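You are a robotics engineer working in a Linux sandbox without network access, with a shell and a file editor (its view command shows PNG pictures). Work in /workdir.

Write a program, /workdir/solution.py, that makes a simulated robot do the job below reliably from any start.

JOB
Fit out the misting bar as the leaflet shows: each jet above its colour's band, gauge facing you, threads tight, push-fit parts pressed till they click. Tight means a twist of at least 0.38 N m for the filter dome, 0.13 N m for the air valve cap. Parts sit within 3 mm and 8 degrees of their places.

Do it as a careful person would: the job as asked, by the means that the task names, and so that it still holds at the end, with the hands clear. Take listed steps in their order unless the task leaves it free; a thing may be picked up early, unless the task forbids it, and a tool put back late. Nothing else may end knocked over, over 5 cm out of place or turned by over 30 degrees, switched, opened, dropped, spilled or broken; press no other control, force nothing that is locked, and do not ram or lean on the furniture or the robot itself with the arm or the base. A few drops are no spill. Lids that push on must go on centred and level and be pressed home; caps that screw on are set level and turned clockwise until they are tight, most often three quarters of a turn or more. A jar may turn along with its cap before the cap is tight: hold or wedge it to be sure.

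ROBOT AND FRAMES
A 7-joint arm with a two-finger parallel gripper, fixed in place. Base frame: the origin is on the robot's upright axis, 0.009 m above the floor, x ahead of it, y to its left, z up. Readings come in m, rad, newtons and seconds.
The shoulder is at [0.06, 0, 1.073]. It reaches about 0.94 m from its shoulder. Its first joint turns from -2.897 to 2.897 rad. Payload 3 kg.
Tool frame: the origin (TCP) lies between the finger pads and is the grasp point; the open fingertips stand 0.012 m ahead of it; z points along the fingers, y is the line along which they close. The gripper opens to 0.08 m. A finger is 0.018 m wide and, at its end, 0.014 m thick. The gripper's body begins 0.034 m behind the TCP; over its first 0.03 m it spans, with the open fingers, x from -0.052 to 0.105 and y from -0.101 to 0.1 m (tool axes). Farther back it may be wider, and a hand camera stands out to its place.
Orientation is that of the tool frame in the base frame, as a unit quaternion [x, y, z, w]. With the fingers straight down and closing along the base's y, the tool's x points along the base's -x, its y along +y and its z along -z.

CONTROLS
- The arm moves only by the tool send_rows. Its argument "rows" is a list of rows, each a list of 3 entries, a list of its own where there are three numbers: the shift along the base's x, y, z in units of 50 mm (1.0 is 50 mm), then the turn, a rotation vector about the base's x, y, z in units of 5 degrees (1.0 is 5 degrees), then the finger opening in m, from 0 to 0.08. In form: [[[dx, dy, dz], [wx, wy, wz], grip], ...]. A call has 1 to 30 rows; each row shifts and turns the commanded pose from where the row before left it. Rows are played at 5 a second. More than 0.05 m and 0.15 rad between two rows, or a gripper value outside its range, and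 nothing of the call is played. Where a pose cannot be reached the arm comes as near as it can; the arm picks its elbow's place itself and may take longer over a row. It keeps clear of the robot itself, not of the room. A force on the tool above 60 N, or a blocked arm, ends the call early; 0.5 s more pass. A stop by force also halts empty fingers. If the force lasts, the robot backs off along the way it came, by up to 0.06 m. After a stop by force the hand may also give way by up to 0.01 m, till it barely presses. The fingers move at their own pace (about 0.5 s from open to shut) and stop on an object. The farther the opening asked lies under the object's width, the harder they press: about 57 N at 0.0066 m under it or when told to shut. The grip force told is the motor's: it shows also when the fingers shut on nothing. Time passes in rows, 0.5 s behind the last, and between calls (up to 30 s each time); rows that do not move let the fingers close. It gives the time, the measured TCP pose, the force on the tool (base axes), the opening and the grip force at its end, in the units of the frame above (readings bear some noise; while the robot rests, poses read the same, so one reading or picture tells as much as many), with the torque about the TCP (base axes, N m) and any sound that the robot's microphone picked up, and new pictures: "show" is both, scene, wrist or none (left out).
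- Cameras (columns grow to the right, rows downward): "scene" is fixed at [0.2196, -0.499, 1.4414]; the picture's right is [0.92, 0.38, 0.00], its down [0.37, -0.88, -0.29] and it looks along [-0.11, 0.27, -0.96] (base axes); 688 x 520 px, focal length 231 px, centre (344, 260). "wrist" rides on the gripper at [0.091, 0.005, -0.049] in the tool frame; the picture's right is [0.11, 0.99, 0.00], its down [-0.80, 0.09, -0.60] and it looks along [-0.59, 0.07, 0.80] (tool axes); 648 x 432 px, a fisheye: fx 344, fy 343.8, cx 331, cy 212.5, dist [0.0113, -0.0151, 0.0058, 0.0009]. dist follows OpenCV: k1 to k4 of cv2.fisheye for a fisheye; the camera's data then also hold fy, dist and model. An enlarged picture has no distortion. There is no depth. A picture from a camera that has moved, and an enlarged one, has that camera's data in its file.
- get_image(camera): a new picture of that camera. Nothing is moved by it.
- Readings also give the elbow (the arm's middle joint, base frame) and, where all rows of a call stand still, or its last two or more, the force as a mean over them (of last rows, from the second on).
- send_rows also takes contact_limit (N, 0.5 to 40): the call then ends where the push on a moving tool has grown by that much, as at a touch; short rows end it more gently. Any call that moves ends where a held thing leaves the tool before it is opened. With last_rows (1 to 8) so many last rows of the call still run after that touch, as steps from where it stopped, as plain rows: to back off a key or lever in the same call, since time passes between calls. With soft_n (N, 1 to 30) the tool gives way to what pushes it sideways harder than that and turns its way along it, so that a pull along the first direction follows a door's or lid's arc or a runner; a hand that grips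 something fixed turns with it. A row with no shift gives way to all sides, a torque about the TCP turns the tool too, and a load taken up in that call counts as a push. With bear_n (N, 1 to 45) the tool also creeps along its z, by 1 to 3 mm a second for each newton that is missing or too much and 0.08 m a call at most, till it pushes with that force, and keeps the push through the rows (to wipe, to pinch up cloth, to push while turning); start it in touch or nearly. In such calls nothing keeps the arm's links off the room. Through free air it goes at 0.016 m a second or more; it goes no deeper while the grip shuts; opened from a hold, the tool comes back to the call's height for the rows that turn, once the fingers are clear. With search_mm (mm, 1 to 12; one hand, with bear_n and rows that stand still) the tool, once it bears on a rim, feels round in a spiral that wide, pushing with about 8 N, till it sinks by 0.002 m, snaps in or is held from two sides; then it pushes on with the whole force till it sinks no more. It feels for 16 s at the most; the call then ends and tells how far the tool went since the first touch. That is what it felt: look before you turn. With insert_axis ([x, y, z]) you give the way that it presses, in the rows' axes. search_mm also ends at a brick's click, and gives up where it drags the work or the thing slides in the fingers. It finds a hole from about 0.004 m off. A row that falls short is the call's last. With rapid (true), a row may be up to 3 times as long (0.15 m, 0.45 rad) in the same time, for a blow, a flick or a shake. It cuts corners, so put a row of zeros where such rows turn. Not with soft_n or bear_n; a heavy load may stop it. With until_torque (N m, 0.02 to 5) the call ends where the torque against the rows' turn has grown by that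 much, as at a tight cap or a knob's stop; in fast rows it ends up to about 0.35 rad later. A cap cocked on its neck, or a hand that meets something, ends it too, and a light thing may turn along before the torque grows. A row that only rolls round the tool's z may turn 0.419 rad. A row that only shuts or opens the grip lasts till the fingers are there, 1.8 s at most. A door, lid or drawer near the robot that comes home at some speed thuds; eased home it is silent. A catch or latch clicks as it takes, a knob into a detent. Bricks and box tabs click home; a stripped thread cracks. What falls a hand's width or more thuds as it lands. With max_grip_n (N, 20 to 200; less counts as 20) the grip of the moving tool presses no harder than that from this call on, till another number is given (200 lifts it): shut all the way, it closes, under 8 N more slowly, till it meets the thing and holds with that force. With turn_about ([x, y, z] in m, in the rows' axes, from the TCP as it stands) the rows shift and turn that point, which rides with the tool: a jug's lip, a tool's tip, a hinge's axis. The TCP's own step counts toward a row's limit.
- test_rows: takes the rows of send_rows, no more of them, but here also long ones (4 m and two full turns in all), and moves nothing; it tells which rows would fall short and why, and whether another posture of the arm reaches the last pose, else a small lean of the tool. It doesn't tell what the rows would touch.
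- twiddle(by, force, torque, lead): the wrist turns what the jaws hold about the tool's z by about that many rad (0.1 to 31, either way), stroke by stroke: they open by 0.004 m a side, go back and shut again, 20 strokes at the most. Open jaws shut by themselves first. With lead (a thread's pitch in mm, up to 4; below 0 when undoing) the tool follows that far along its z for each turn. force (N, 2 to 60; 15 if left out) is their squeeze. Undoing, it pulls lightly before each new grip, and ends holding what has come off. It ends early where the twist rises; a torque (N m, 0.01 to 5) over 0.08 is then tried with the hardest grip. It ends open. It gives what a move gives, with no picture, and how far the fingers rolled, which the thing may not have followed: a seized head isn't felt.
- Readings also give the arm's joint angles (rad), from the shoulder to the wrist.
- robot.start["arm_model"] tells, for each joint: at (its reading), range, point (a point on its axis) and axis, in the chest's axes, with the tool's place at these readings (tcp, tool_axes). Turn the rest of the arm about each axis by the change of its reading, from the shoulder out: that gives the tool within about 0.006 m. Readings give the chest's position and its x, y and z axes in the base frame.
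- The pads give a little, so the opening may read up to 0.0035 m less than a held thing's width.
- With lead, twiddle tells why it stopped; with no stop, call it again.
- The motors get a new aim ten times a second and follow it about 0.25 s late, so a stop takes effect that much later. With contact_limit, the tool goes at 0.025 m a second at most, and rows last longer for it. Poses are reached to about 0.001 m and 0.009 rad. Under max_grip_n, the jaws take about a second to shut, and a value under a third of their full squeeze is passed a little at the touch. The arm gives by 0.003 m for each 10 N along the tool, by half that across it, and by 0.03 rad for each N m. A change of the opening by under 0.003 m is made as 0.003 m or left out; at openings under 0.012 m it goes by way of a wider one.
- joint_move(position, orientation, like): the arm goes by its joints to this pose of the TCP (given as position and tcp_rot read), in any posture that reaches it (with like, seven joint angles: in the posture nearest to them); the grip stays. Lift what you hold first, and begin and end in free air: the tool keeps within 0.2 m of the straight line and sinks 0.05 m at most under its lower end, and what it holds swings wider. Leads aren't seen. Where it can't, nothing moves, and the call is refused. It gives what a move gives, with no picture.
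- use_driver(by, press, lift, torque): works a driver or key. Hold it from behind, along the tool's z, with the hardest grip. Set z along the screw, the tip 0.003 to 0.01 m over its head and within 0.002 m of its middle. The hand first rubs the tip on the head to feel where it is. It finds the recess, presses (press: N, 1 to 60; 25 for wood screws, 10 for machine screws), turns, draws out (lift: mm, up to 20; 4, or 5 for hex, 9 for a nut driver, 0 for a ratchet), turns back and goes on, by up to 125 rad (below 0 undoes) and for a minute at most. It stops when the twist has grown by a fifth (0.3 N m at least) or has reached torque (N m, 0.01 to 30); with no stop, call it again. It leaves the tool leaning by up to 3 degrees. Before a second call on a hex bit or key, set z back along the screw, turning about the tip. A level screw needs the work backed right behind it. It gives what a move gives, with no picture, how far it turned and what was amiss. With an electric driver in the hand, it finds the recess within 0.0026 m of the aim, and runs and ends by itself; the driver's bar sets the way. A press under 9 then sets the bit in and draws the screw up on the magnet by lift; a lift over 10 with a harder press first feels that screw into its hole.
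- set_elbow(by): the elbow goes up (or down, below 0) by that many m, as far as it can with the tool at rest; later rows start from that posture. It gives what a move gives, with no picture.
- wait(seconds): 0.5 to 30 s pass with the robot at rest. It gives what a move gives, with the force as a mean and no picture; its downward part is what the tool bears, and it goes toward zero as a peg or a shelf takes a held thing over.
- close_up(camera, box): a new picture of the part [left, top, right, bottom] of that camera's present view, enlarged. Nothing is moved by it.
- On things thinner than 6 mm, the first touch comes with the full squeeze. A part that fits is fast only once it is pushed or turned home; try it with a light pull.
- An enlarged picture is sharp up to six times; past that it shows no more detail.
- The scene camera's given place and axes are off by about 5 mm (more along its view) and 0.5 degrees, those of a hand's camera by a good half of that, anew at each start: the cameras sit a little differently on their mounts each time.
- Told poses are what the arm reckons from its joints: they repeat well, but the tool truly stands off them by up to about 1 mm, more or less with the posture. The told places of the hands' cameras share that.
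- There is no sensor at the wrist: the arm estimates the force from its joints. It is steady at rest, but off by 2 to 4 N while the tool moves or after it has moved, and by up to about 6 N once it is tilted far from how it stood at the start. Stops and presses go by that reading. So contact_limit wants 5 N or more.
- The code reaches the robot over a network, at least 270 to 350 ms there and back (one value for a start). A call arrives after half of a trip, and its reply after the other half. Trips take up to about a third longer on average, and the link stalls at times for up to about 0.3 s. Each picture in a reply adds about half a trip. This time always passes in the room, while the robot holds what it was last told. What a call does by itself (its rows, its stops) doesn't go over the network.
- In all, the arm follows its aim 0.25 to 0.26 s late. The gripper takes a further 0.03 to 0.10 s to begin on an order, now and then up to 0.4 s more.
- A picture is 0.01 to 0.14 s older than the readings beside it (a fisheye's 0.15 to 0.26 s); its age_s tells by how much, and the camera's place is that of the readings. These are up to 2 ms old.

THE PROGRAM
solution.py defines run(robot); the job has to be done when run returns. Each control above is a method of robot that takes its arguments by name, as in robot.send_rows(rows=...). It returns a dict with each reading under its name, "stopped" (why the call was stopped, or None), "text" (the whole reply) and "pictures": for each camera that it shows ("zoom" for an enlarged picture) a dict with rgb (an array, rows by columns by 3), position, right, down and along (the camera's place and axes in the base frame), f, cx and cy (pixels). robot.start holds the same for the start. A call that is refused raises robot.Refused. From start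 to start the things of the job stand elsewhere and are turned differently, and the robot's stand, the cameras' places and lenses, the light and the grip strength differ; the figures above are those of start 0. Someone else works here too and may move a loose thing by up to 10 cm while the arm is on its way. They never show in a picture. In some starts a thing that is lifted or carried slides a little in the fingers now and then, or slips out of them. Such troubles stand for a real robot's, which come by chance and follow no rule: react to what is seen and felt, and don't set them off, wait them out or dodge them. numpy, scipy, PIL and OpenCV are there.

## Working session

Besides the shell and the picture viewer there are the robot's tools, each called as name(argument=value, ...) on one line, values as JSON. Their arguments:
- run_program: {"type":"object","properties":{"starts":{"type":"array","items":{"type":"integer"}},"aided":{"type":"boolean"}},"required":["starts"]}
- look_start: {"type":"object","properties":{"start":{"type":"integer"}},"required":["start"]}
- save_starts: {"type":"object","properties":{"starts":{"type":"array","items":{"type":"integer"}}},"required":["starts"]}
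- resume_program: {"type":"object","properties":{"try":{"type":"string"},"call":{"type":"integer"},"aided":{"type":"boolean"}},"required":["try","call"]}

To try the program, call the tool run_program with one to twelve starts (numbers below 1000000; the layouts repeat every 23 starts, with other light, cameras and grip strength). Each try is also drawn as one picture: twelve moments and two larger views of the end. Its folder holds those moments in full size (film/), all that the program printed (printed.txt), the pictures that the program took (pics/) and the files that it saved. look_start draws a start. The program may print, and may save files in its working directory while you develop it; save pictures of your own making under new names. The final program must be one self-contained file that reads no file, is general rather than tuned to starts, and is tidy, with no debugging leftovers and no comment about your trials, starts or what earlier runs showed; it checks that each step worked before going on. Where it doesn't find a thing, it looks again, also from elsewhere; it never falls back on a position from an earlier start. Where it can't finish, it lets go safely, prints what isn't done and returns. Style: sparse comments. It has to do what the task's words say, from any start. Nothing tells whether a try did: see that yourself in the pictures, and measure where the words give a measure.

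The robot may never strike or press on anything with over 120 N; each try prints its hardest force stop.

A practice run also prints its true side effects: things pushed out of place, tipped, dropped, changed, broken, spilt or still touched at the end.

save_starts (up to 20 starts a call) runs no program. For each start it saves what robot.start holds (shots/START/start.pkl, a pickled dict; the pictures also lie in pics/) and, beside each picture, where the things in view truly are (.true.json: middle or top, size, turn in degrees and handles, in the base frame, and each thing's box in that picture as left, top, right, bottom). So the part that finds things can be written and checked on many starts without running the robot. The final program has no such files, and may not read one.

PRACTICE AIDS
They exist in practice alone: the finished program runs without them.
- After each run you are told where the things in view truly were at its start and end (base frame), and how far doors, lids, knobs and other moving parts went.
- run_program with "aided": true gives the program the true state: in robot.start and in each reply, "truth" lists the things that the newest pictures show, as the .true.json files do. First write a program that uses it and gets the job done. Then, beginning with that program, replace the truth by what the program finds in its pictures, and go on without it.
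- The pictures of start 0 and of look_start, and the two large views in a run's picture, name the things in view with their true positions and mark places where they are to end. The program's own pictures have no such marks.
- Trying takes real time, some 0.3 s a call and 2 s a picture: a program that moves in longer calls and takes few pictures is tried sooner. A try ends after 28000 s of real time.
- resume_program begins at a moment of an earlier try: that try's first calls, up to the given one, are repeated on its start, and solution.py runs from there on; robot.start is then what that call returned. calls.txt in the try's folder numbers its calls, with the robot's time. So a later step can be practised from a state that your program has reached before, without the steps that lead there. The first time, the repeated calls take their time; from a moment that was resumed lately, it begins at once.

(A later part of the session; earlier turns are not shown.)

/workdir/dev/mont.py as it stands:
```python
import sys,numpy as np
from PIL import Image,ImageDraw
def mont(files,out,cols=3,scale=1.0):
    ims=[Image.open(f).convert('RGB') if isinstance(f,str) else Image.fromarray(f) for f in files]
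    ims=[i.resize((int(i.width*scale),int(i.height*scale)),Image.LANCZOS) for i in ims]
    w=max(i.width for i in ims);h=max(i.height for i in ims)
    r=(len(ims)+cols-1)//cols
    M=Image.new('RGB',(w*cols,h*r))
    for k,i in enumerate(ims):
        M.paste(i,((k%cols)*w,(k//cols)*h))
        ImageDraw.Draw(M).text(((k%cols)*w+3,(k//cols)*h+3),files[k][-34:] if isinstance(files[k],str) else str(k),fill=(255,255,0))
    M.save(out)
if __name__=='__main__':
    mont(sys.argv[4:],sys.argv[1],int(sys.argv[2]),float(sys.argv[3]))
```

```bash
cd /workdir && sed -n 1604,2196p solution.py
```

```text
# ---------------------------------------------------------------- the job

TILES = [(x, -0.17) for x in (0.42, 0.18, -0.06, -0.3)] + [(x, 0.03) for x in (-0.3, -0.06, 0.18, 0.42)]
ATTEMPTS = 12
HARDEST_PRESS = 53
SEATED = 2.5 * MM

# In N m: the peak twist that ends the running down and the mean twist that counts as tight; the grip for that in N.
Thread = namedtuple("Thread", "run_down tight force")
THREADS = {"cap": Thread(0.35, 0.28, 27), "dome": Thread(0.5, 0.72, 35)}


class Job:
    def __init__(self, robot):
        self.arm = Arm(robot)
        self.troubles = (Setback, robot.Refused)
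        self.bench = self.held = self.hold = self.span = None
        self.slots = []

    # ---- getting about

    def planner(self, *but):
        return Planner(self.arm, self.bench, self.bench.solids(*but))

    def travel(self, goal, opening=None):
        """Goes up, across and down, just high enough to pass over everything."""
        def clear(pose):
            return pose.p[2] + relief.lift(pose(points), WIDE) + 0.018

        def cross():
            path = [arm.aim] + arm.between(arm.aim, goal)
            level = max(map(clear, path))
            path = [pose.shifted(UP * max(level - pose.p[2], 0)) for pose in path]
            if opening is not None:
                if level > arm.aim.p[2] + 0.012:
                    arm.go(path[0])
                arm.opening = opening
            arm.go(path[0], *path, path[-1], goal,
                   stride=0.035 if not self.held else 0.008 if self.held.kind == "ring" else 0.018)

        arm, relief = self.arm, self.planner().relief
        points = hand_points(round(max(arm.width, 0) / MM))
        if self.held:
            points = np.concatenate([points, self.hold(self.held.shape.points)])
        elif opening is not None:
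            points = np.concatenate([points, hand_points(round(opening / MM))])
        try:
            cross()
        except OutOfReach:
            arm.ease_wrist(clear)
            arm.raise_elbow()
            cross()
        if goal.axis[2] < -0.9 and not self.held:
            arm.raise_elbow()

    def withdraw(self):
        """Takes the hand up and back, clear of everything."""
        bearing = self.arm.bearing(self.bench.bar.p)
        place = self.arm.shoulder * [1, 1, 0] + heading(bearing) * 0.48 + UP * (self.bench.level + 0.33)
        self.travel(Pose(place, hand_down(bearing)))

    def viewpoint(self, point, distance, roll, pitch):
        arm, planner = self.arm, self.planner()
        tools = (arm.aimed_at(point, hand_down(arm.bearing(point) + roll, pitch), distance, 0.1)
                 for pitch in np.arange(pitch, 0.8, 0.1))
        return next((tool for tool in tools
                     if planner.relief.hand_lift(tool, 0.08, WIDE) < -0.02 and planner.reaches(tool)), None)

    def look_at(self, point, distance, radius, roll=0.0, pitch=-0.5):
        tool = self.viewpoint(point, distance, roll, pitch)
        if not tool:
            return []
        self.travel(tool, 0.08)
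        return [self.arm.close_up(point, radius)]

    def share_seen(self, part, tool):
        return Match(self.arm.camera(tool), part.shape, part.pose, MM, self.bench.around(part, part.pose.p)).share

    # ---- finding things

    def spot(self):
        """Brings the hand over the bar, and returns roughly where that is."""
        arm = self.arm
        best = max(spot_bar(arm.overview()), spot_bar(arm.picture()), key=lambda b: b[0])
        for roll in (0.8, -0.8):
            if best[0] < 0.22:
                arm.go(*arm.between(arm.aim, Pose(arm.aim.p, hand_down(arm.bearing(arm.aim.p) + roll))))
                best = max(best, spot_bar(arm.picture()), key=lambda b: b[0])
        if best[1] is None:
            raise Setback("the misting bar is not in sight")
        goal = arm.aimed_at(best[1]([0.06, 0, 0.03]), hand_down(azimuth(best[1].R[:, 1]), -0.1), 0.36, 0.15)
        arm.go(*arm.between(arm.aim, goal))
        return spot_bar(arm.picture())[1] or best[1]

    def find_bar(self):
        """Measures the bar from several sides, which also tells how the camera sits on the hand."""
        arm = self.arm
        arm.grip(0)
        notch = arm.close_up(arm.tool(UP * 3 * MM), 0.018)
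        arm.opening = 0.08
        rough = self.spot()
        sightings = [s for x in (-0.03, 0.16)
                     for s in sight_ports(arm.close_up(rough([x, 0, 0.05]), 0.14), rough, 1.0, 0.026)]
        if len(sightings) < 4:
            raise Setback("the ports of the misting bar are not in sight")
        bar, scale, arm.mount, _ = solve_bar(sightings, rough)
        views = []
        for x, yaw, pitch, ahead in ((0.03, 0, -0.15, 0), (0.1, 1.3, 0, 0), (0.1, -1.3, 0, 0), (0.16, 0, 0.5, 0.35)):
            point = bar([x, 0, PORT_TOP * MM])
            tool = arm.aimed_at(point, hand_down(azimuth(bar.R[:, 1]) + yaw, pitch), 0.195, ahead)
            tool.p[2] = max(tool.p[2], bar.p[2] + 0.15)
            if arm.solve(tool) is not None:
                arm.go(*arm.between(arm.aim, tool))
                views.append(arm.close_up(point, 0.06))
                sightings += sight_ports(views[-1], bar, scale, 0.02)
                bar, scale, arm.mount, _ = solve_bar(sightings, rough)
        notch.remount(arm.mount)
        bar, scale, arm.mount, misses = solve_bar(sightings + sight_notch(notch), rough)
        if (misses < MM).sum() < 8 or not views:
            raise Setback("the misting bar could not be measured")
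        self.bench = Bench(bar, scale, views)
        self.slots = self.bench.slots()

    def tour(self, roll=0.0):
        return [view for x, y in TILES for view in self.look_at(self.bench.bar([x, y, 0]), 0.42, 0.2, roll)]

    def survey(self):
        bench, views = self.bench, self.tour()
        bench.map_top(views)
        bench.search(views)
        if not all(part.pose for part in bench.parts):
            bench.search(self.tour(0.8))
        bench.map_holders(views)

    def seek(self, part, slot):
        """Looks for a part that is not where it was: in its slot, where it was, then all over the bench."""
        bench, gauge = self.bench, part.kind == "gauge"
        if part.offered:
            seats = [slot.seat * Pose(R=turn(UP * k * np.pi / 12)) for k in range(12 if gauge else 1)]
            views = [view for roll in (0, -1.2)[:1 + gauge]
                     for view in self.look_at(slot.seat(part.shape.middle), 0.22, part.shape.reach + 0.016, roll, 0)]
            part.pose = next(filter(None, (bench.in_mouth(view, part, *seats) for view in views)), None)
            if part.pose and gauge:
                bench.find_dial(views, part)
        for roll in 0.04 * part.setbacks + np.array([0, -0.9, 0.9]):
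            if part.last is not None and not part.pose:
                bench.search(self.look_at(np.array([*part.last[:2], bench.level]), 0.33, 0.15, roll))
            if not part.pose:
                bench.review(self.tour(roll))
        if not part.pose:
            part.setbacks += 3
            bench.refuted.clear()
            raise Setback(f"the {part.name} is not to be found")

    def sight(self, part, slot=None):
        """A close look at a part that should be about where it was left, or in that slot."""
        bench, pose = self.bench, part.pose
        seat = slot and Pose(slot.seat.p, swing(pose.axis, UP) @ pose.R)
        part.last = (seat or pose)(part.shape.middle)
        view = self.arm.close_up(part.last, part.shape.reach + 0.016)
        part.pose = (seat and bench.in_mouth(view, part, seat)) or bench.confirm(view, part, pose)
        if not part.pose:
            bench.refuted.append((part.kind, part.last))
            raise Setback(f"the {part.name} is not where it was expected")
        if part.kind == "gauge":
            bench.find_dial([view], part)

    def inspect(self, part):
        """Goes to where the part shows well, and takes a close look."""
        middle, first = part.pose(part.shape.middle), 0.3 * (part.setbacks % 3 - 1)
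        tools = [tool for roll in (0, 0.9, -0.9, 2.2, 3.1)
                 if (tool := self.viewpoint(middle, 0.24, first + roll, -0.1))]
        if tools:
            self.travel(max(tools, key=lambda tool: min(self.share_seen(part, tool), 0.8)), 0.08)
            self.sight(part)

    # ---- handling

    def take(self, part, choose):
        """Grips the part as choose(planner) says, and returns the rest of what that says."""
        arm, looked = self.arm, False
        for _ in range(4):
            plan = choose(self.planner(part))
            if not plan:
                self.inspect(part)
                raise Setback(f"there is no room to grip the {part.name}")
            grasp, rest = plan
            hover = grasp.tool.shifted(UP * (0.03 + 0.6 * part.shape.reach))
            if looked and norm(rotvec(hover.R @ arm.tool.R.T)) < 0.35 and norm(hover.p - arm.tool.p) < 0.025:
                break
            if looked or self.share_seen(part, hover) > 0.45:
                part.shunned.append(grasp.tool)
                self.travel(hover, max(grasp.opening, 0.045))
                part.shunned.pop()
                if self.share_seen(part, hover) > 0.45:
                    self.sight(part)
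            else:
                self.inspect(part)
            looked = True
        part.shunned.append(grasp.tool)
        self.close_on(part, grasp.tool, grasp.opening, grasp.width, grasp.force)
        part.shunned, part.vain_slides = [], []
        self.held, self.hold, self.span = part, grasp.hold, arm.width
        part.pose, part.handled, part.cornered, part.efforts, arm.slipped_at = None, True, False, 0, None
        if arm.move(arm.aim.shifted(UP * 0.024), stride=0.003 if part.kind == "ring" else 0.005, contact_limit=40):
            raise Setback(f"the {part.name} does not come up")
        if part.kind == "ring" or arm.slipped_at is not None:
            self.check_hold()
        return rest

    def close_on(self, part, tool, opening, width, force):
        arm = self.arm
        self.descend(tool, opening)
        if part.kind == "ring" and width > part.shape.radius:
            return self.pinch_lightly(2 * part.shape.radius)
        if not 0.3 * width < arm.grip(0, force) < width + 0.008:
            raise Setback(f"the fingers did not get the {part.name}")

    def descend(self, tool, opening):
        arm = self.arm
        arm.opening = opening
        arm.go(tool.shifted(UP * max(arm.aim.p[2] - tool.p[2] - 0.012, 0.01)))
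        slowing = [tool.shifted(UP * height * MM) for height in (4, 2, 1, 0)]
        if arm.move(*slowing, stride=0.005, contact_limit=9) and arm.tool.p[2] > tool.p[2] + 2 * MM:
            raise Setback("the fingers met something on their way down")

    def pinch_lightly(self, width):
        """A ring squeezed with more than a touch buckles and springs out. The jaws go by whole millimetres,
        so the hand turns between tries till it finds a diameter that suits them."""
        arm, tool, aim = self.arm, self.arm.aim, round(width / MM)
        for k in range(40):
            arm.grip(width + 5 * MM)
            arm.move(tool * Pose(R=turn(UP * 0.22 * np.sin(0.45 * (k // 2)))))
            arm.grip(aim * MM)
            squeeze = arm.mean_squeeze() if 0.25 < arm.squeeze < 2 else arm.squeeze
            if 0.55 - 0.006 * k < squeeze < 1 + 0.02 * k:
                return
            aim += 1 if squeeze > 1 else -1
        raise Setback("the fingers did not get the ring")

    def slide(self, part):
        """Slides a low part out of a corner with a fingertip; tells whether that was possible."""
        arm, plan = self.arm, self.planner(part).slide(part)
        if not plan:
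            return False
        (tool, opening, shift, pushing), before = plan, part.top()
        part.vain_slides.append((shift, pushing))
        self.travel(tool.shifted(UP * 0.04), opening)
        if pushing:
            self.descend(tool, opening)
        else:
            arm.move(tool.shifted(-UP * 5 * MM), stride=0.002, contact_limit=6)
            for _ in range(5):
                if arm.force[2] < 7:
                    arm.move(arm.aim.shifted(-UP * 2 * MM))
        arm.move(arm.aim.shifted(shift), stride=0.003, contact_limit=8 if pushing else 20)
        part.pose = part.pose.shifted((arm.tool.p - tool.p) * [1, 1, 0] * (0.5 if part.rolls() and not pushing else 1))
        # a quick release would set it rolling
        arm.move(arm.aim.shifted(-unit(shift) * 2 * MM if pushing else UP * 7 * MM), stride=0.0005)
        arm.go(arm.aim.shifted(UP * 0.045), stride=0.012)
        self.inspect(part)
        if (part.top() - before) @ shift > 0.25 * shift @ shift:
            part.vain_slides.pop()
        return True

    def in_the_way(self, part):
        """A loose neighbour that has to go before the part can be gripped, or None."""
        near = [p for p in self.bench.parts if p.pose and p is not part and not p.fitted and p.kind != "ring"]
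        near = [p for p in sorted(near, key=lambda p: norm(p.pose.p - part.pose.p))[:4]
                if part.cornered or p.kind != "riser"]
        groups = [[p] for p in near[:3]] + [near] * (part.cornered and len(near) > 1)
        return next((p for group in groups if self.planner(part, *group).ease(part) < np.inf
                     for p in group if self.planner(p).detour(p, *self.future(p))), None)

    def make_room(self, part):
        """Frees a part that can't be gripped, by moving a neighbour or by sliding it."""
        self.inspect(part)
        if self.planner(part).ease(part) < np.inf:
            return
        if other := self.in_the_way(part):
            return self.move_away(other, 0.25 * unit((other.pose.p - part.pose.p) * [1, 1, 0]))
        if not self.slide(part):
            part.cornered = True
            raise Setback(f"there is no room to grip the {part.name}")

    def move_away(self, part, away=0):
        slot, later = self.future(part)
        self.set_down(self.take(part, lambda planner: planner.detour(part, slot, later, away)))

    def check_hold(self):
        """Looks how the part sits in the fingers."""
        arm, part = self.arm, self.held
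        pose, found = arm.tool * self.hold, None
        if arm.width > self.span / 4:
            found = self.bench.in_fingers(arm.close_up(pose(part.shape.middle), part.shape.reach + 0.01),
                                          part, pose, arm.squeeze < 5)
        if found:
            self.hold = arm.tool.inv() * found
        elif arm.width > self.span / 4 and arm.squeeze > 5:
            raise Setback(f"the {part.name} sits askew in the fingers")
        else:
            self.write_off()
            raise Setback(f"the {part.name} has slipped out of the fingers")

    def write_off(self):
        arm = self.arm
        self.held.last, self.held = arm.tool.p if arm.slipped_at is None else arm.slipped_at, None

    def let_go(self):
        arm = self.arm
        arm.grip(arm.width + 0.01)
        if self.held:
            self.held.pose, self.held = arm.tool * self.hold, None
        arm.go(arm.aim.shifted(UP * 0.045), stride=0.012)

    def set_down(self, rest, look=True):
        arm, part = self.arm, self.held
        tool = rest * self.hold.inv()
        self.travel(tool.shifted(UP * 0.02))
        if look:
            self.check_hold()
        arm.move(tool, stride=0.003, contact_limit=7)
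        self.let_go()
        part.pose = rest

    def sight_mouth(self, slot):
        """How far the mouth lies off its expected place, as the hand's camera has it now."""
        arm, (shape, pose) = self.arm, slot.host
        view = arm.close_up(slot.mouth - UP * 5 * MM, shape.radius + 0.012)
        others = [(s, p) for s, p in self.bench.solids() if norm(p.p - slot.mouth) < 0.1 and s is not shape]
        others.append((self.held.shape, arm.tool * self.hold))
        found = fit([view], shape, pose, [1.2 * MM, 1.2 * MM, 0.5 * MM, 1e-4, 1e-4, 1e-4], others, (3 * MM,) + FINE)
        return found.p - pose.p

    def insert(self, slot):
        """Carries the held part to its place and lowers it in."""
        arm, planner, fixing, tries = self.arm, self.planner(), HANDLING[slot.kind].fixing, 0
        above = UP * (slot.depth + 0.007 + (50 * self.bench.mm if slot.kind == "dome" else 0))
        for _ in range(8):
            seat = planner.seating(slot, self.hold, arm.width)
            if not seat or tries == 3:
                break
            hover = seat.shifted(above) * self.hold.inv()
            if norm(rotvec(hover.R @ arm.tool.R.T)) < 0.4 and norm((hover.p - arm.tool.p)[:2]) < 0.02:
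                arm.go(arm.aim.shifted(UP * max(hover.p[2] - arm.aim.p[2], 0)), hover, stride=0.01)
            else:
                self.travel(hover)
            self.check_hold()
            if angle((arm.tool * self.hold).axis, UP) > 0.12:
                continue
            tries, self.held.offered = tries + 1, True
            home = seat.shifted(self.sight_mouth(slot)) * self.hold.inv()
            short = self.stop_short(slot, home, planner)
            rests_at = {"thread": slot.depth - 1.2 * MM * (1 + (slot.kind == "cap")), "click": max(3 * MM, short + MM),
                        "loose": short + 1.5 * MM}[fixing]
            arm.go(home.shifted(above - UP * 3 * MM))
            self.lower(home.shifted(UP * short), home.p[2] + rests_at)
            if arm.tool.p[2] < home.p[2] + rests_at + (2.5 if fixing == "thread" else 1) * MM:
                return
        raise Setback(f"the {slot.name} does not go into its place")

    def stop_short(self, slot, home, planner):
        if HANDLING[slot.kind].fixing == "loose":
            return max(planner.relief.hand_lift(home, self.arm.width + 2 * MM, SNUG) + 0.5 * MM, 0)
        return 3 * MM if slot.kind == "gauge" else 0

    def lower(self, lowest, height):
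        """Lowers the held part; if the tool stops above that height, rubs the part round on the rim till it sinks."""
        arm, twist = self.arm, 0.22 * (self.held.kind == "cartridge")
        arm.move(lowest, stride=0.003, contact_limit=8)
        caught = np.inf
        while height < arm.tool.p[2] < caught - 1.2 * MM:
            caught = arm.tool.p[2]
            pressed = Pose([*lowest.p[:2], caught - 2.5 * MM], lowest.R)
            for k in range(24):
                rubbed = pressed.turned(turn(UP * twist * np.sin(0.7 * k)), (pressed * self.hold).p)
                arm.move(rubbed.shifted(heading(k * np.pi / 3) * (1.7 + 0.1 * k) * MM))
                if arm.tool.p[2] < caught - 1.3 * MM:
                    lowest = Pose([*arm.tool.p[:2], lowest.p[2]], rubbed.R)
                    break
            arm.move(Pose([*lowest.p[:2], arm.tool.p[2]], lowest.R))
            arm.move(lowest, stride=0.003, contact_limit=10)

    def press_home(self):
        """Presses the held part down, harder step by step, till it clicks."""
        arm = self.arm
        way = -UP - 0.18 * heading(arm.bearing(arm.tool.p))  # a loaded arm gives outward as well as upward
        lowest = arm.tool.p[2] - 6 * MM
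        for _ in range(20):
            if arm.clicked or norm(arm.force) > HARDEST_PRESS or arm.tool.p[2] < lowest:
                break
            firm = {"max_grip_n": 200} if self.held.kind == "jet" and norm(arm.force) > 20 else {}
            if arm.move(arm.aim.shifted(way * (5 if norm(arm.force) < 38 else 2) * MM), stride=0.0025, **firm):
                break
        arm.move(arm.tool, stride=0.005)
        return arm.clicked

    def settle_ring(self, ring, slot):
        """Centres a ring that hangs on the rim of the neck between the fingers, and slides it down with their tips."""
        arm, planner, width = self.arm, self.planner(ring), 2 * ring.shape.radius
        tools = [Pose(slot.seat.p + UP * 13 * MM, hand_down(arm.bearing(slot.mouth) + k * np.pi / 12))
                 for k in range(-6, 7)]
        tools = [tool for tool in tools if planner.relief.hand_lift(tool, 0.08, ROOMY) < 0 and planner.reaches(tool)]
        if not tools:
            raise Setback("there is no room to centre the ring")
        off = ring.pose.p - slot.seat.p + 0.01 * ring.pose.axis
        for side in (np.cross(off, UP), off):
            tool = max(tools, key=lambda tool: abs(tool.R[:, 1] @ side))
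            self.travel(tool.shifted(UP * 0.04), 0.08)
            self.descend(tool, 0.08)
            for spare in (8, 4.5, 1):
                arm.grip(width + spare * MM)
            if side is off and ring.pose.axis[2] < 0.99:  # it is wedged askew, so one pad eases its low side up
                inward = tool.shifted(-unit(ring.pose.axis * [1, 1, 0]) * 3.5 * MM)
                for pose in (inward, inward.shifted(UP * 7 * MM), tool.shifted(UP * 7 * MM)):
                    arm.move(pose, stride=0.002)
            self.let_go()
        arm.grip(46 * self.bench.mm)
        arm.move(tool.shifted(UP * ring.shape.height), stride=0.004, contact_limit=6)
        self.let_go()

    def screw(self, part, slot):
        arm = self.arm
        grip = part.pose.p + UP * (HANDLING[part.kind].grip * self.bench.mm + PAD_NOTCH[2])
        bearing = arm.bearing(slot.mouth)
        leans = (Pose(grip, hand_down(bearing, pitch)) for pitch in np.arange(0, 0.2, 0.01))
        tool = next((tool for tool in leans if arm.solve(tool.shifted(heading(bearing) * 4 * MM)) is not None), None)
        if not tool:
            raise Setback(f"the {part.name} is too far off to be turned")
        width = 2 * part.shape.radius
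        self.travel(tool.shifted(UP * 0.05), width + 0.014)
        self.close_on(part, tool, width + 0.014, width, HANDLING[part.kind].force)
        stopped = arm.twiddle(by=20, force=35, lead=2.5, torque=THREADS[part.kind].run_down)
        tight = "torque" in (stopped or "") and self.tighten(part, Pose([*tool.p[:2], arm.tool.p[2]], tool.R))
        self.let_go()
        return tight

    def tighten(self, part, tool):
        """Grips anew and turns on in short steps till it is tight. The twist reading swings, so it is averaged."""
        arm, thread, twists = self.arm, THREADS[part.kind], []
        arm.grip(2 * part.shape.radius + 0.02)
        arm.go(*arm.between(arm.aim, tool))
        arm.grip(0, thread.force)
        while len(twists) < 10 and not arm.move(arm.aim * Pose(R=turn(UP * 0.07)), settle=0):
            twists.append(arm.twist)
            if len(twists) >= 4 and np.mean(twists[-4:]) > thread.tight:
                return True
        return False

    def advance(self, part, slot):
        """Takes the part one step toward its place."""
        arm, fixing = self.arm, HANDLING[part.kind].fixing
        if not part.pose:
            self.seek(part, slot)
        fast = fixing == "loose"
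        if fixing == "thread" and slot.rise(part.pose) < np.inf:
            if part.efforts and slot.rise(part.pose) > 2 * SEATED:  # the thread has not taken
                part.setbacks += 3
                return self.move_away(part)
            fast = self.screw(part, slot)
            part.efforts += 1
        elif fixing == "loose" and slot.rise(part.pose) < SEATED:
            part.fitted = True
            return
        elif part.kind == "ring" and norm(part.pose.p - slot.mouth) < 0.011 and part.efforts < 4:
            part.efforts += 1
            self.settle_ring(part, slot)
        elif self.planner(part).ease(part) == np.inf:
            return self.make_room(part)
        else:
            rest = self.take(part, lambda planner: planner.next_move(part, slot))
            if rest:
                return self.set_down(rest)
            arm.clicked = False
            self.insert(slot)
            facing = part.kind != "gauge" or angle((arm.tool * self.hold).R[:, 1], slot.seat.R[:, 1]) < 0.06
            if fixing == "click" and facing:
                fast = self.press_home()
                if not fast:
                    self.check_hold()
                    if norm(((arm.tool * self.hold).p - slot.mouth)[:2]) > 7 * MM:
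                        raise Setback(f"the {part.name} has missed its place")
            self.let_go()
        self.sight(part, slot)
        if fast and slot.rise(part.pose) == np.inf:
            self.inspect(part)
        if fast and part.kind == "gauge":
            self.bench.find_dial(self.look_at(part.pose(GAUGE_CENTRE * MM), 0.22, 0.05, pitch=0.1), part)
            fast = angle(part.pose.R[:, 1], slot.seat.R[:, 1]) < np.radians(6)
        part.fitted = fast and slot.rise(part.pose) < SEATED

    def recover(self):
        """Gets the hand free and empty again after a setback."""
        arm = self.arm
        if self.held and arm.width < self.span / 4:
            self.write_off()
        part = self.held
        arm.move(arm.tool, stride=0.005)
        if not part:
            arm.grip(arm.width + 0.01 * (arm.squeeze > 0.5))
        if (arm.tool.p[2] < self.bench.level + 0.22
                and arm.move(arm.aim.shifted(UP * 0.032), stride=0.005, contact_limit=20)):
            arm.move(arm.tool, stride=0.005)
            return self.let_go()
        if part:
            self.set_down(self.planner().way_out(part, self.hold), look=False)

    def future(self, part):
        """The part's slot, and a planner for the time when the slots before that are filled."""
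        index = max(i for i, slot in enumerate(self.slots) if slot.name == part.name)
        earlier = self.slots[:index]
        gone = [p for p in self.bench.parts if p.name != part.name and any(slot.name == p.name for slot in earlier)]
        seated = [(self.bench.shapes[slot.kind], slot.seat.shifted(UP * 5 * MM)) for slot in earlier]
        return self.slots[index], Planner(self.arm, self.bench, self.bench.solids(part, *gone) + seated)

    def move_out(self, turn_of):
        """Moves out the parts that would be boxed in by the time of their turn."""
        for part in self.bench.parts:
            for _ in range(5):
                if part.fitted or not part.pose or part.name == turn_of.name or part.pose is part.safe_at:
                    break
                slot, later = self.future(part)
                then = np.inf if part.cornered else later.ease(part)
                if then < 1.2:
                    part.safe_at = part.pose
                elif self.planner(part).ease(part) < then + (0.05 if then > 2.5 else -0.4):
                    self.attempt(lambda: self.move_away(part))
                elif then == np.inf and (self.planner(part).slide(part) or (part.cornered and self.in_the_way(part))):
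                    self.attempt(lambda: self.make_room(part))
                elif then < np.inf or part.cornered:
                    break
                else:
                    part.cornered = True
                if not part.pose and not self.held:
                    self.attempt(lambda: self.seek(part, slot))

    def attempt(self, step):
        """Tells whether the step went through; if it didn't, the hand is got free and empty."""
        for count, action in enumerate([step] + [self.recover] * 3):
            try:
                action()
                return count == 0
            except self.troubles as trouble:
                print(trouble)
        return False

    def fill(self, slot):
        def effort(part):
            return part.setbacks + (min(self.planner(part).ease(part), 4) + norm(part.pose.p - slot.seat.p)
                                    if part.pose else 5)

        self.move_out(slot)
        spare = [part for part in self.bench.parts if part.name == slot.name and not part.fitted]
        part = spare[0]
        for _ in range(2 * ATTEMPTS):
            place = part.pose.p if part.pose else part.last
            if spare[1:] and (place is None or norm((place - slot.mouth)[:2]) > 0.02 or part.setbacks > 3):
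                part = min(spare, key=effort)
            if part.setbacks > ATTEMPTS or self.held:
                break
            if not self.attempt(lambda: self.advance(part, slot)):
                part.setbacks += 1
                if part.setbacks % 3 == 0 and not self.held:
                    self.attempt(lambda: self.bench.review(self.tour()))
            if part.fitted:
                return True
        return False

    def do(self):
        """Fills the slots in their order; returns the names of those that are left."""
        for tries_left in (2, 1, 0):
            try:
                self.find_bar()
                self.survey()
                break
            except self.troubles as trouble:
                print(trouble)
                if not tries_left:
                    return ["every part"]
        left = []
        for slot in self.slots:
            blocked = self.held or any(norm((slot.mouth - empty.mouth)[:2]) < 0.01 for empty in left)
            if blocked or not self.fill(slot):
                left.append(slot)
        if self.held:
            self.attempt(self.recover)
        self.attempt(self.withdraw)
        return [slot.name for slot in left]


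def run(robot):
    left = Job(robot).do()
    print("Not fitted: " + ", ".join(left) if left else "The misting bar is fitted out.")
```

```bash
cd /workdir && for s in 368 372; do echo "== $s"; ls -l --time-style=full-iso runs/087_start$s/pics/*.png | awk '{print substr($7,1,8), $9}' | sed 's#runs/.*/##' | paste - - - - ; done; ls -ld --time-style=full-iso runs/087_*/film.png runs/087_*/solution.py | awk '{print substr($7,1,8), $9}' | paste - -; nproc; free -g
```

```text
== 368
00:00:00 000_scene.png	00:00:00 000_wrist.png	00:00:00 001_wrist.png	00:00:00 003_zoom.png
00:00:00 004_scene.png	00:00:00 005_wrist.png	00:00:00 008_wrist.png	00:00:00 009_zoom.png
00:00:00 010_zoom.png	00:00:00 013_zoom.png	00:00:00 015_zoom.png	00:00:00 018_zoom.png
00:00:00 020_zoom.png	00:00:00 023_zoom.png	00:00:00 026_zoom.png	00:00:00 029_zoom.png
00:00:00 031_zoom.png	00:00:00 034_zoom.png	00:00:00 036_zoom.png	00:00:00 039_zoom.png
00:00:00 041_zoom.png	00:00:00 045_zoom.png	00:00:00 063_zoom.png	00:00:00 067_zoom.png
00:00:00 076_zoom.png	00:00:00 088_zoom.png	00:00:00 096_zoom.png	00:00:00 097_zoom.png
00:00:00 103_zoom.png	00:00:00 106_zoom.png	00:00:00 139_zoom.png	00:00:00 143_zoom.png
00:00:00 144_zoom.png	00:00:00 149_zoom.png	00:00:00 152_zoom.png	00:00:00 159_zoom.png
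00:00:00 161_zoom.png	00:00:00 166_zoom.png	00:00:00 169_zoom.png	00:00:00 175_zoom.png
00:00:00 176_zoom.png	00:00:00 186_zoom.png	00:00:00 202_zoom.png	00:00:00 205_zoom.png
00:00:00 211_zoom.png	00:00:00 216_zoom.png	00:00:00 224_zoom.png	00:00:00 225_zoom.png
00:00:00 230_zoom.png	00:00:00 248_zoom.png	00:00:00 251_zoom.png	00:00:00 257_zoom.png
00:00:00 258_zoom.png	00:00:00 267_zoom.png	00:00:00 269_zoom.png	00:00:00 272_zoom.png
00:00:00 278_zoom.png	00:00:00 279_zoom.png	00:00:00 288_zoom.png	
== 372
00:00:00 000_scene.png	00:00:00 000_wrist.png	00:00:00 001_wrist.png	00:00:00 003_zoom.png
00:00:00 004_scene.png	00:00:00 005_wrist.png	00:00:00 008_wrist.png	00:00:00 009_zoom.png
00:00:00 010_zoom.png	00:00:00 013_zoom.png	00:00:00 015_zoom.png	00:00:00 018_zoom.png
00:00:00 021_zoom.png	00:00:00 024_zoom.png	00:00:00 026_zoom.png	00:00:00 029_zoom.png
00:00:00 031_zoom.png	00:00:00 034_zoom.png	00:00:00 036_zoom.png	00:00:00 039_zoom.png
00:00:00 041_zoom.png	00:00:00 044_zoom.png	00:00:00 060_zoom.png	00:00:00 063_zoom.png
00:00:00 069_zoom.png	00:00:00 072_zoom.png	00:00:00 079_zoom.png	00:00:00 085_zoom.png
00:00:00 088_zoom.png	00:00:00 090_zoom.png	00:00:00 092_zoom.png	00:00:00 094_zoom.png
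00:00:00 097_zoom.png	00:00:00 099_zoom.png	00:00:00 101_zoom.png	00:00:00 104_zoom.png
00:00:00 111_zoom.png	00:00:00 118_zoom.png	00:00:00 124_zoom.png	00:00:00 126_zoom.png
00:00:00 128_zoom.png	00:00:00 130_zoom.png	00:00:00 132_zoom.png	00:00:00 135_zoom.png
00:00:00 137_zoom.png	00:00:00 139_zoom.png	00:00:00 142_zoom.png	00:00:00 149_zoom.png
00:00:00 156_zoom.png			
17:24:23 runs/087_start368/solution.py	00:00:00 runs/087_start369/film.png
17:24:15 runs/087_start369/solution.py	00:00:00 runs/087_start370/film.png
17:24:16 runs/087_start370/solution.py	00:00:00 runs/087_start371/film.png
17:24:43 runs/087_start371/solution.py	17:23:55 runs/087_start372/solution.py
00:00:00 runs/087_start373/film.png	17:24:41 runs/087_start373/solution.py
00:00:00 runs/087_start374/film.png	17:23:57 runs/087_start374/solution.py
00:00:00 runs/087_start375/film.png	17:24:13 runs/087_start375/solution.py
00:00:00 runs/087_start376/film.png	17:23:56 runs/087_start376/solution.py
00:00:00 runs/087_start377/film.png	17:24:36 runs/087_start377/solution.py
00:00:00 runs/087_start378/film.png	17:24:01 runs/087_start378/solution.py
00:00:00 runs/087_start379/film.png	17:24:32 runs/087_start379/solution.py
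2
               total        used        free      shared  buff/cache   available
Mem:               3           0           3           0           0           3
Swap:              0           0           0
```

```bash
cd /workdir; ls dev
```

```text
base0.py
bench
build.py
c1.py
cal.pkl
cal7.pkl
cases
col.pkl
dbg.py
drags.py
drops.py
e1.py
e2.py
e3.py
e4.py
e5.py
ed.py
ends.py
ev.sh
ins.py
jets.py
jets2.py
lg.sh
lib.py
ln.sh
map.py
mc.py
mc2.py
mc3.py
meas.py
meas1.py
meas2.py
meas3.py
meas4.py
mont.py
mouths.py
moved.py
pool.pkl
ring.py
ring2.py
sl.py
slip2.py
slip3.py
slips.py
summ.py
t1.py
t10.py
t11.py
t12.py
t2.py
t3.py
t4.py
t5.py
t6.py
t7.py
t8.py
t9.py
white.pkl
x0.py
x1.py
x2.py
x3.py
x4.py
x5.py
x6.py
x7.py
```

```bash
cd /workdir; python dev/mont.py /tmp/m372.png 4 0.5 runs/087_start372/pics/{079,085,088,090,104,111,118,124,139,142,149,156}_zoom.png; python dev/mont.py /tmp/m368.png 4 0.5 runs/087_start368/pics/{224,225,230,248,251,257,258,267,269,272,279,288}_zoom.png
```

```text
(no output)
```

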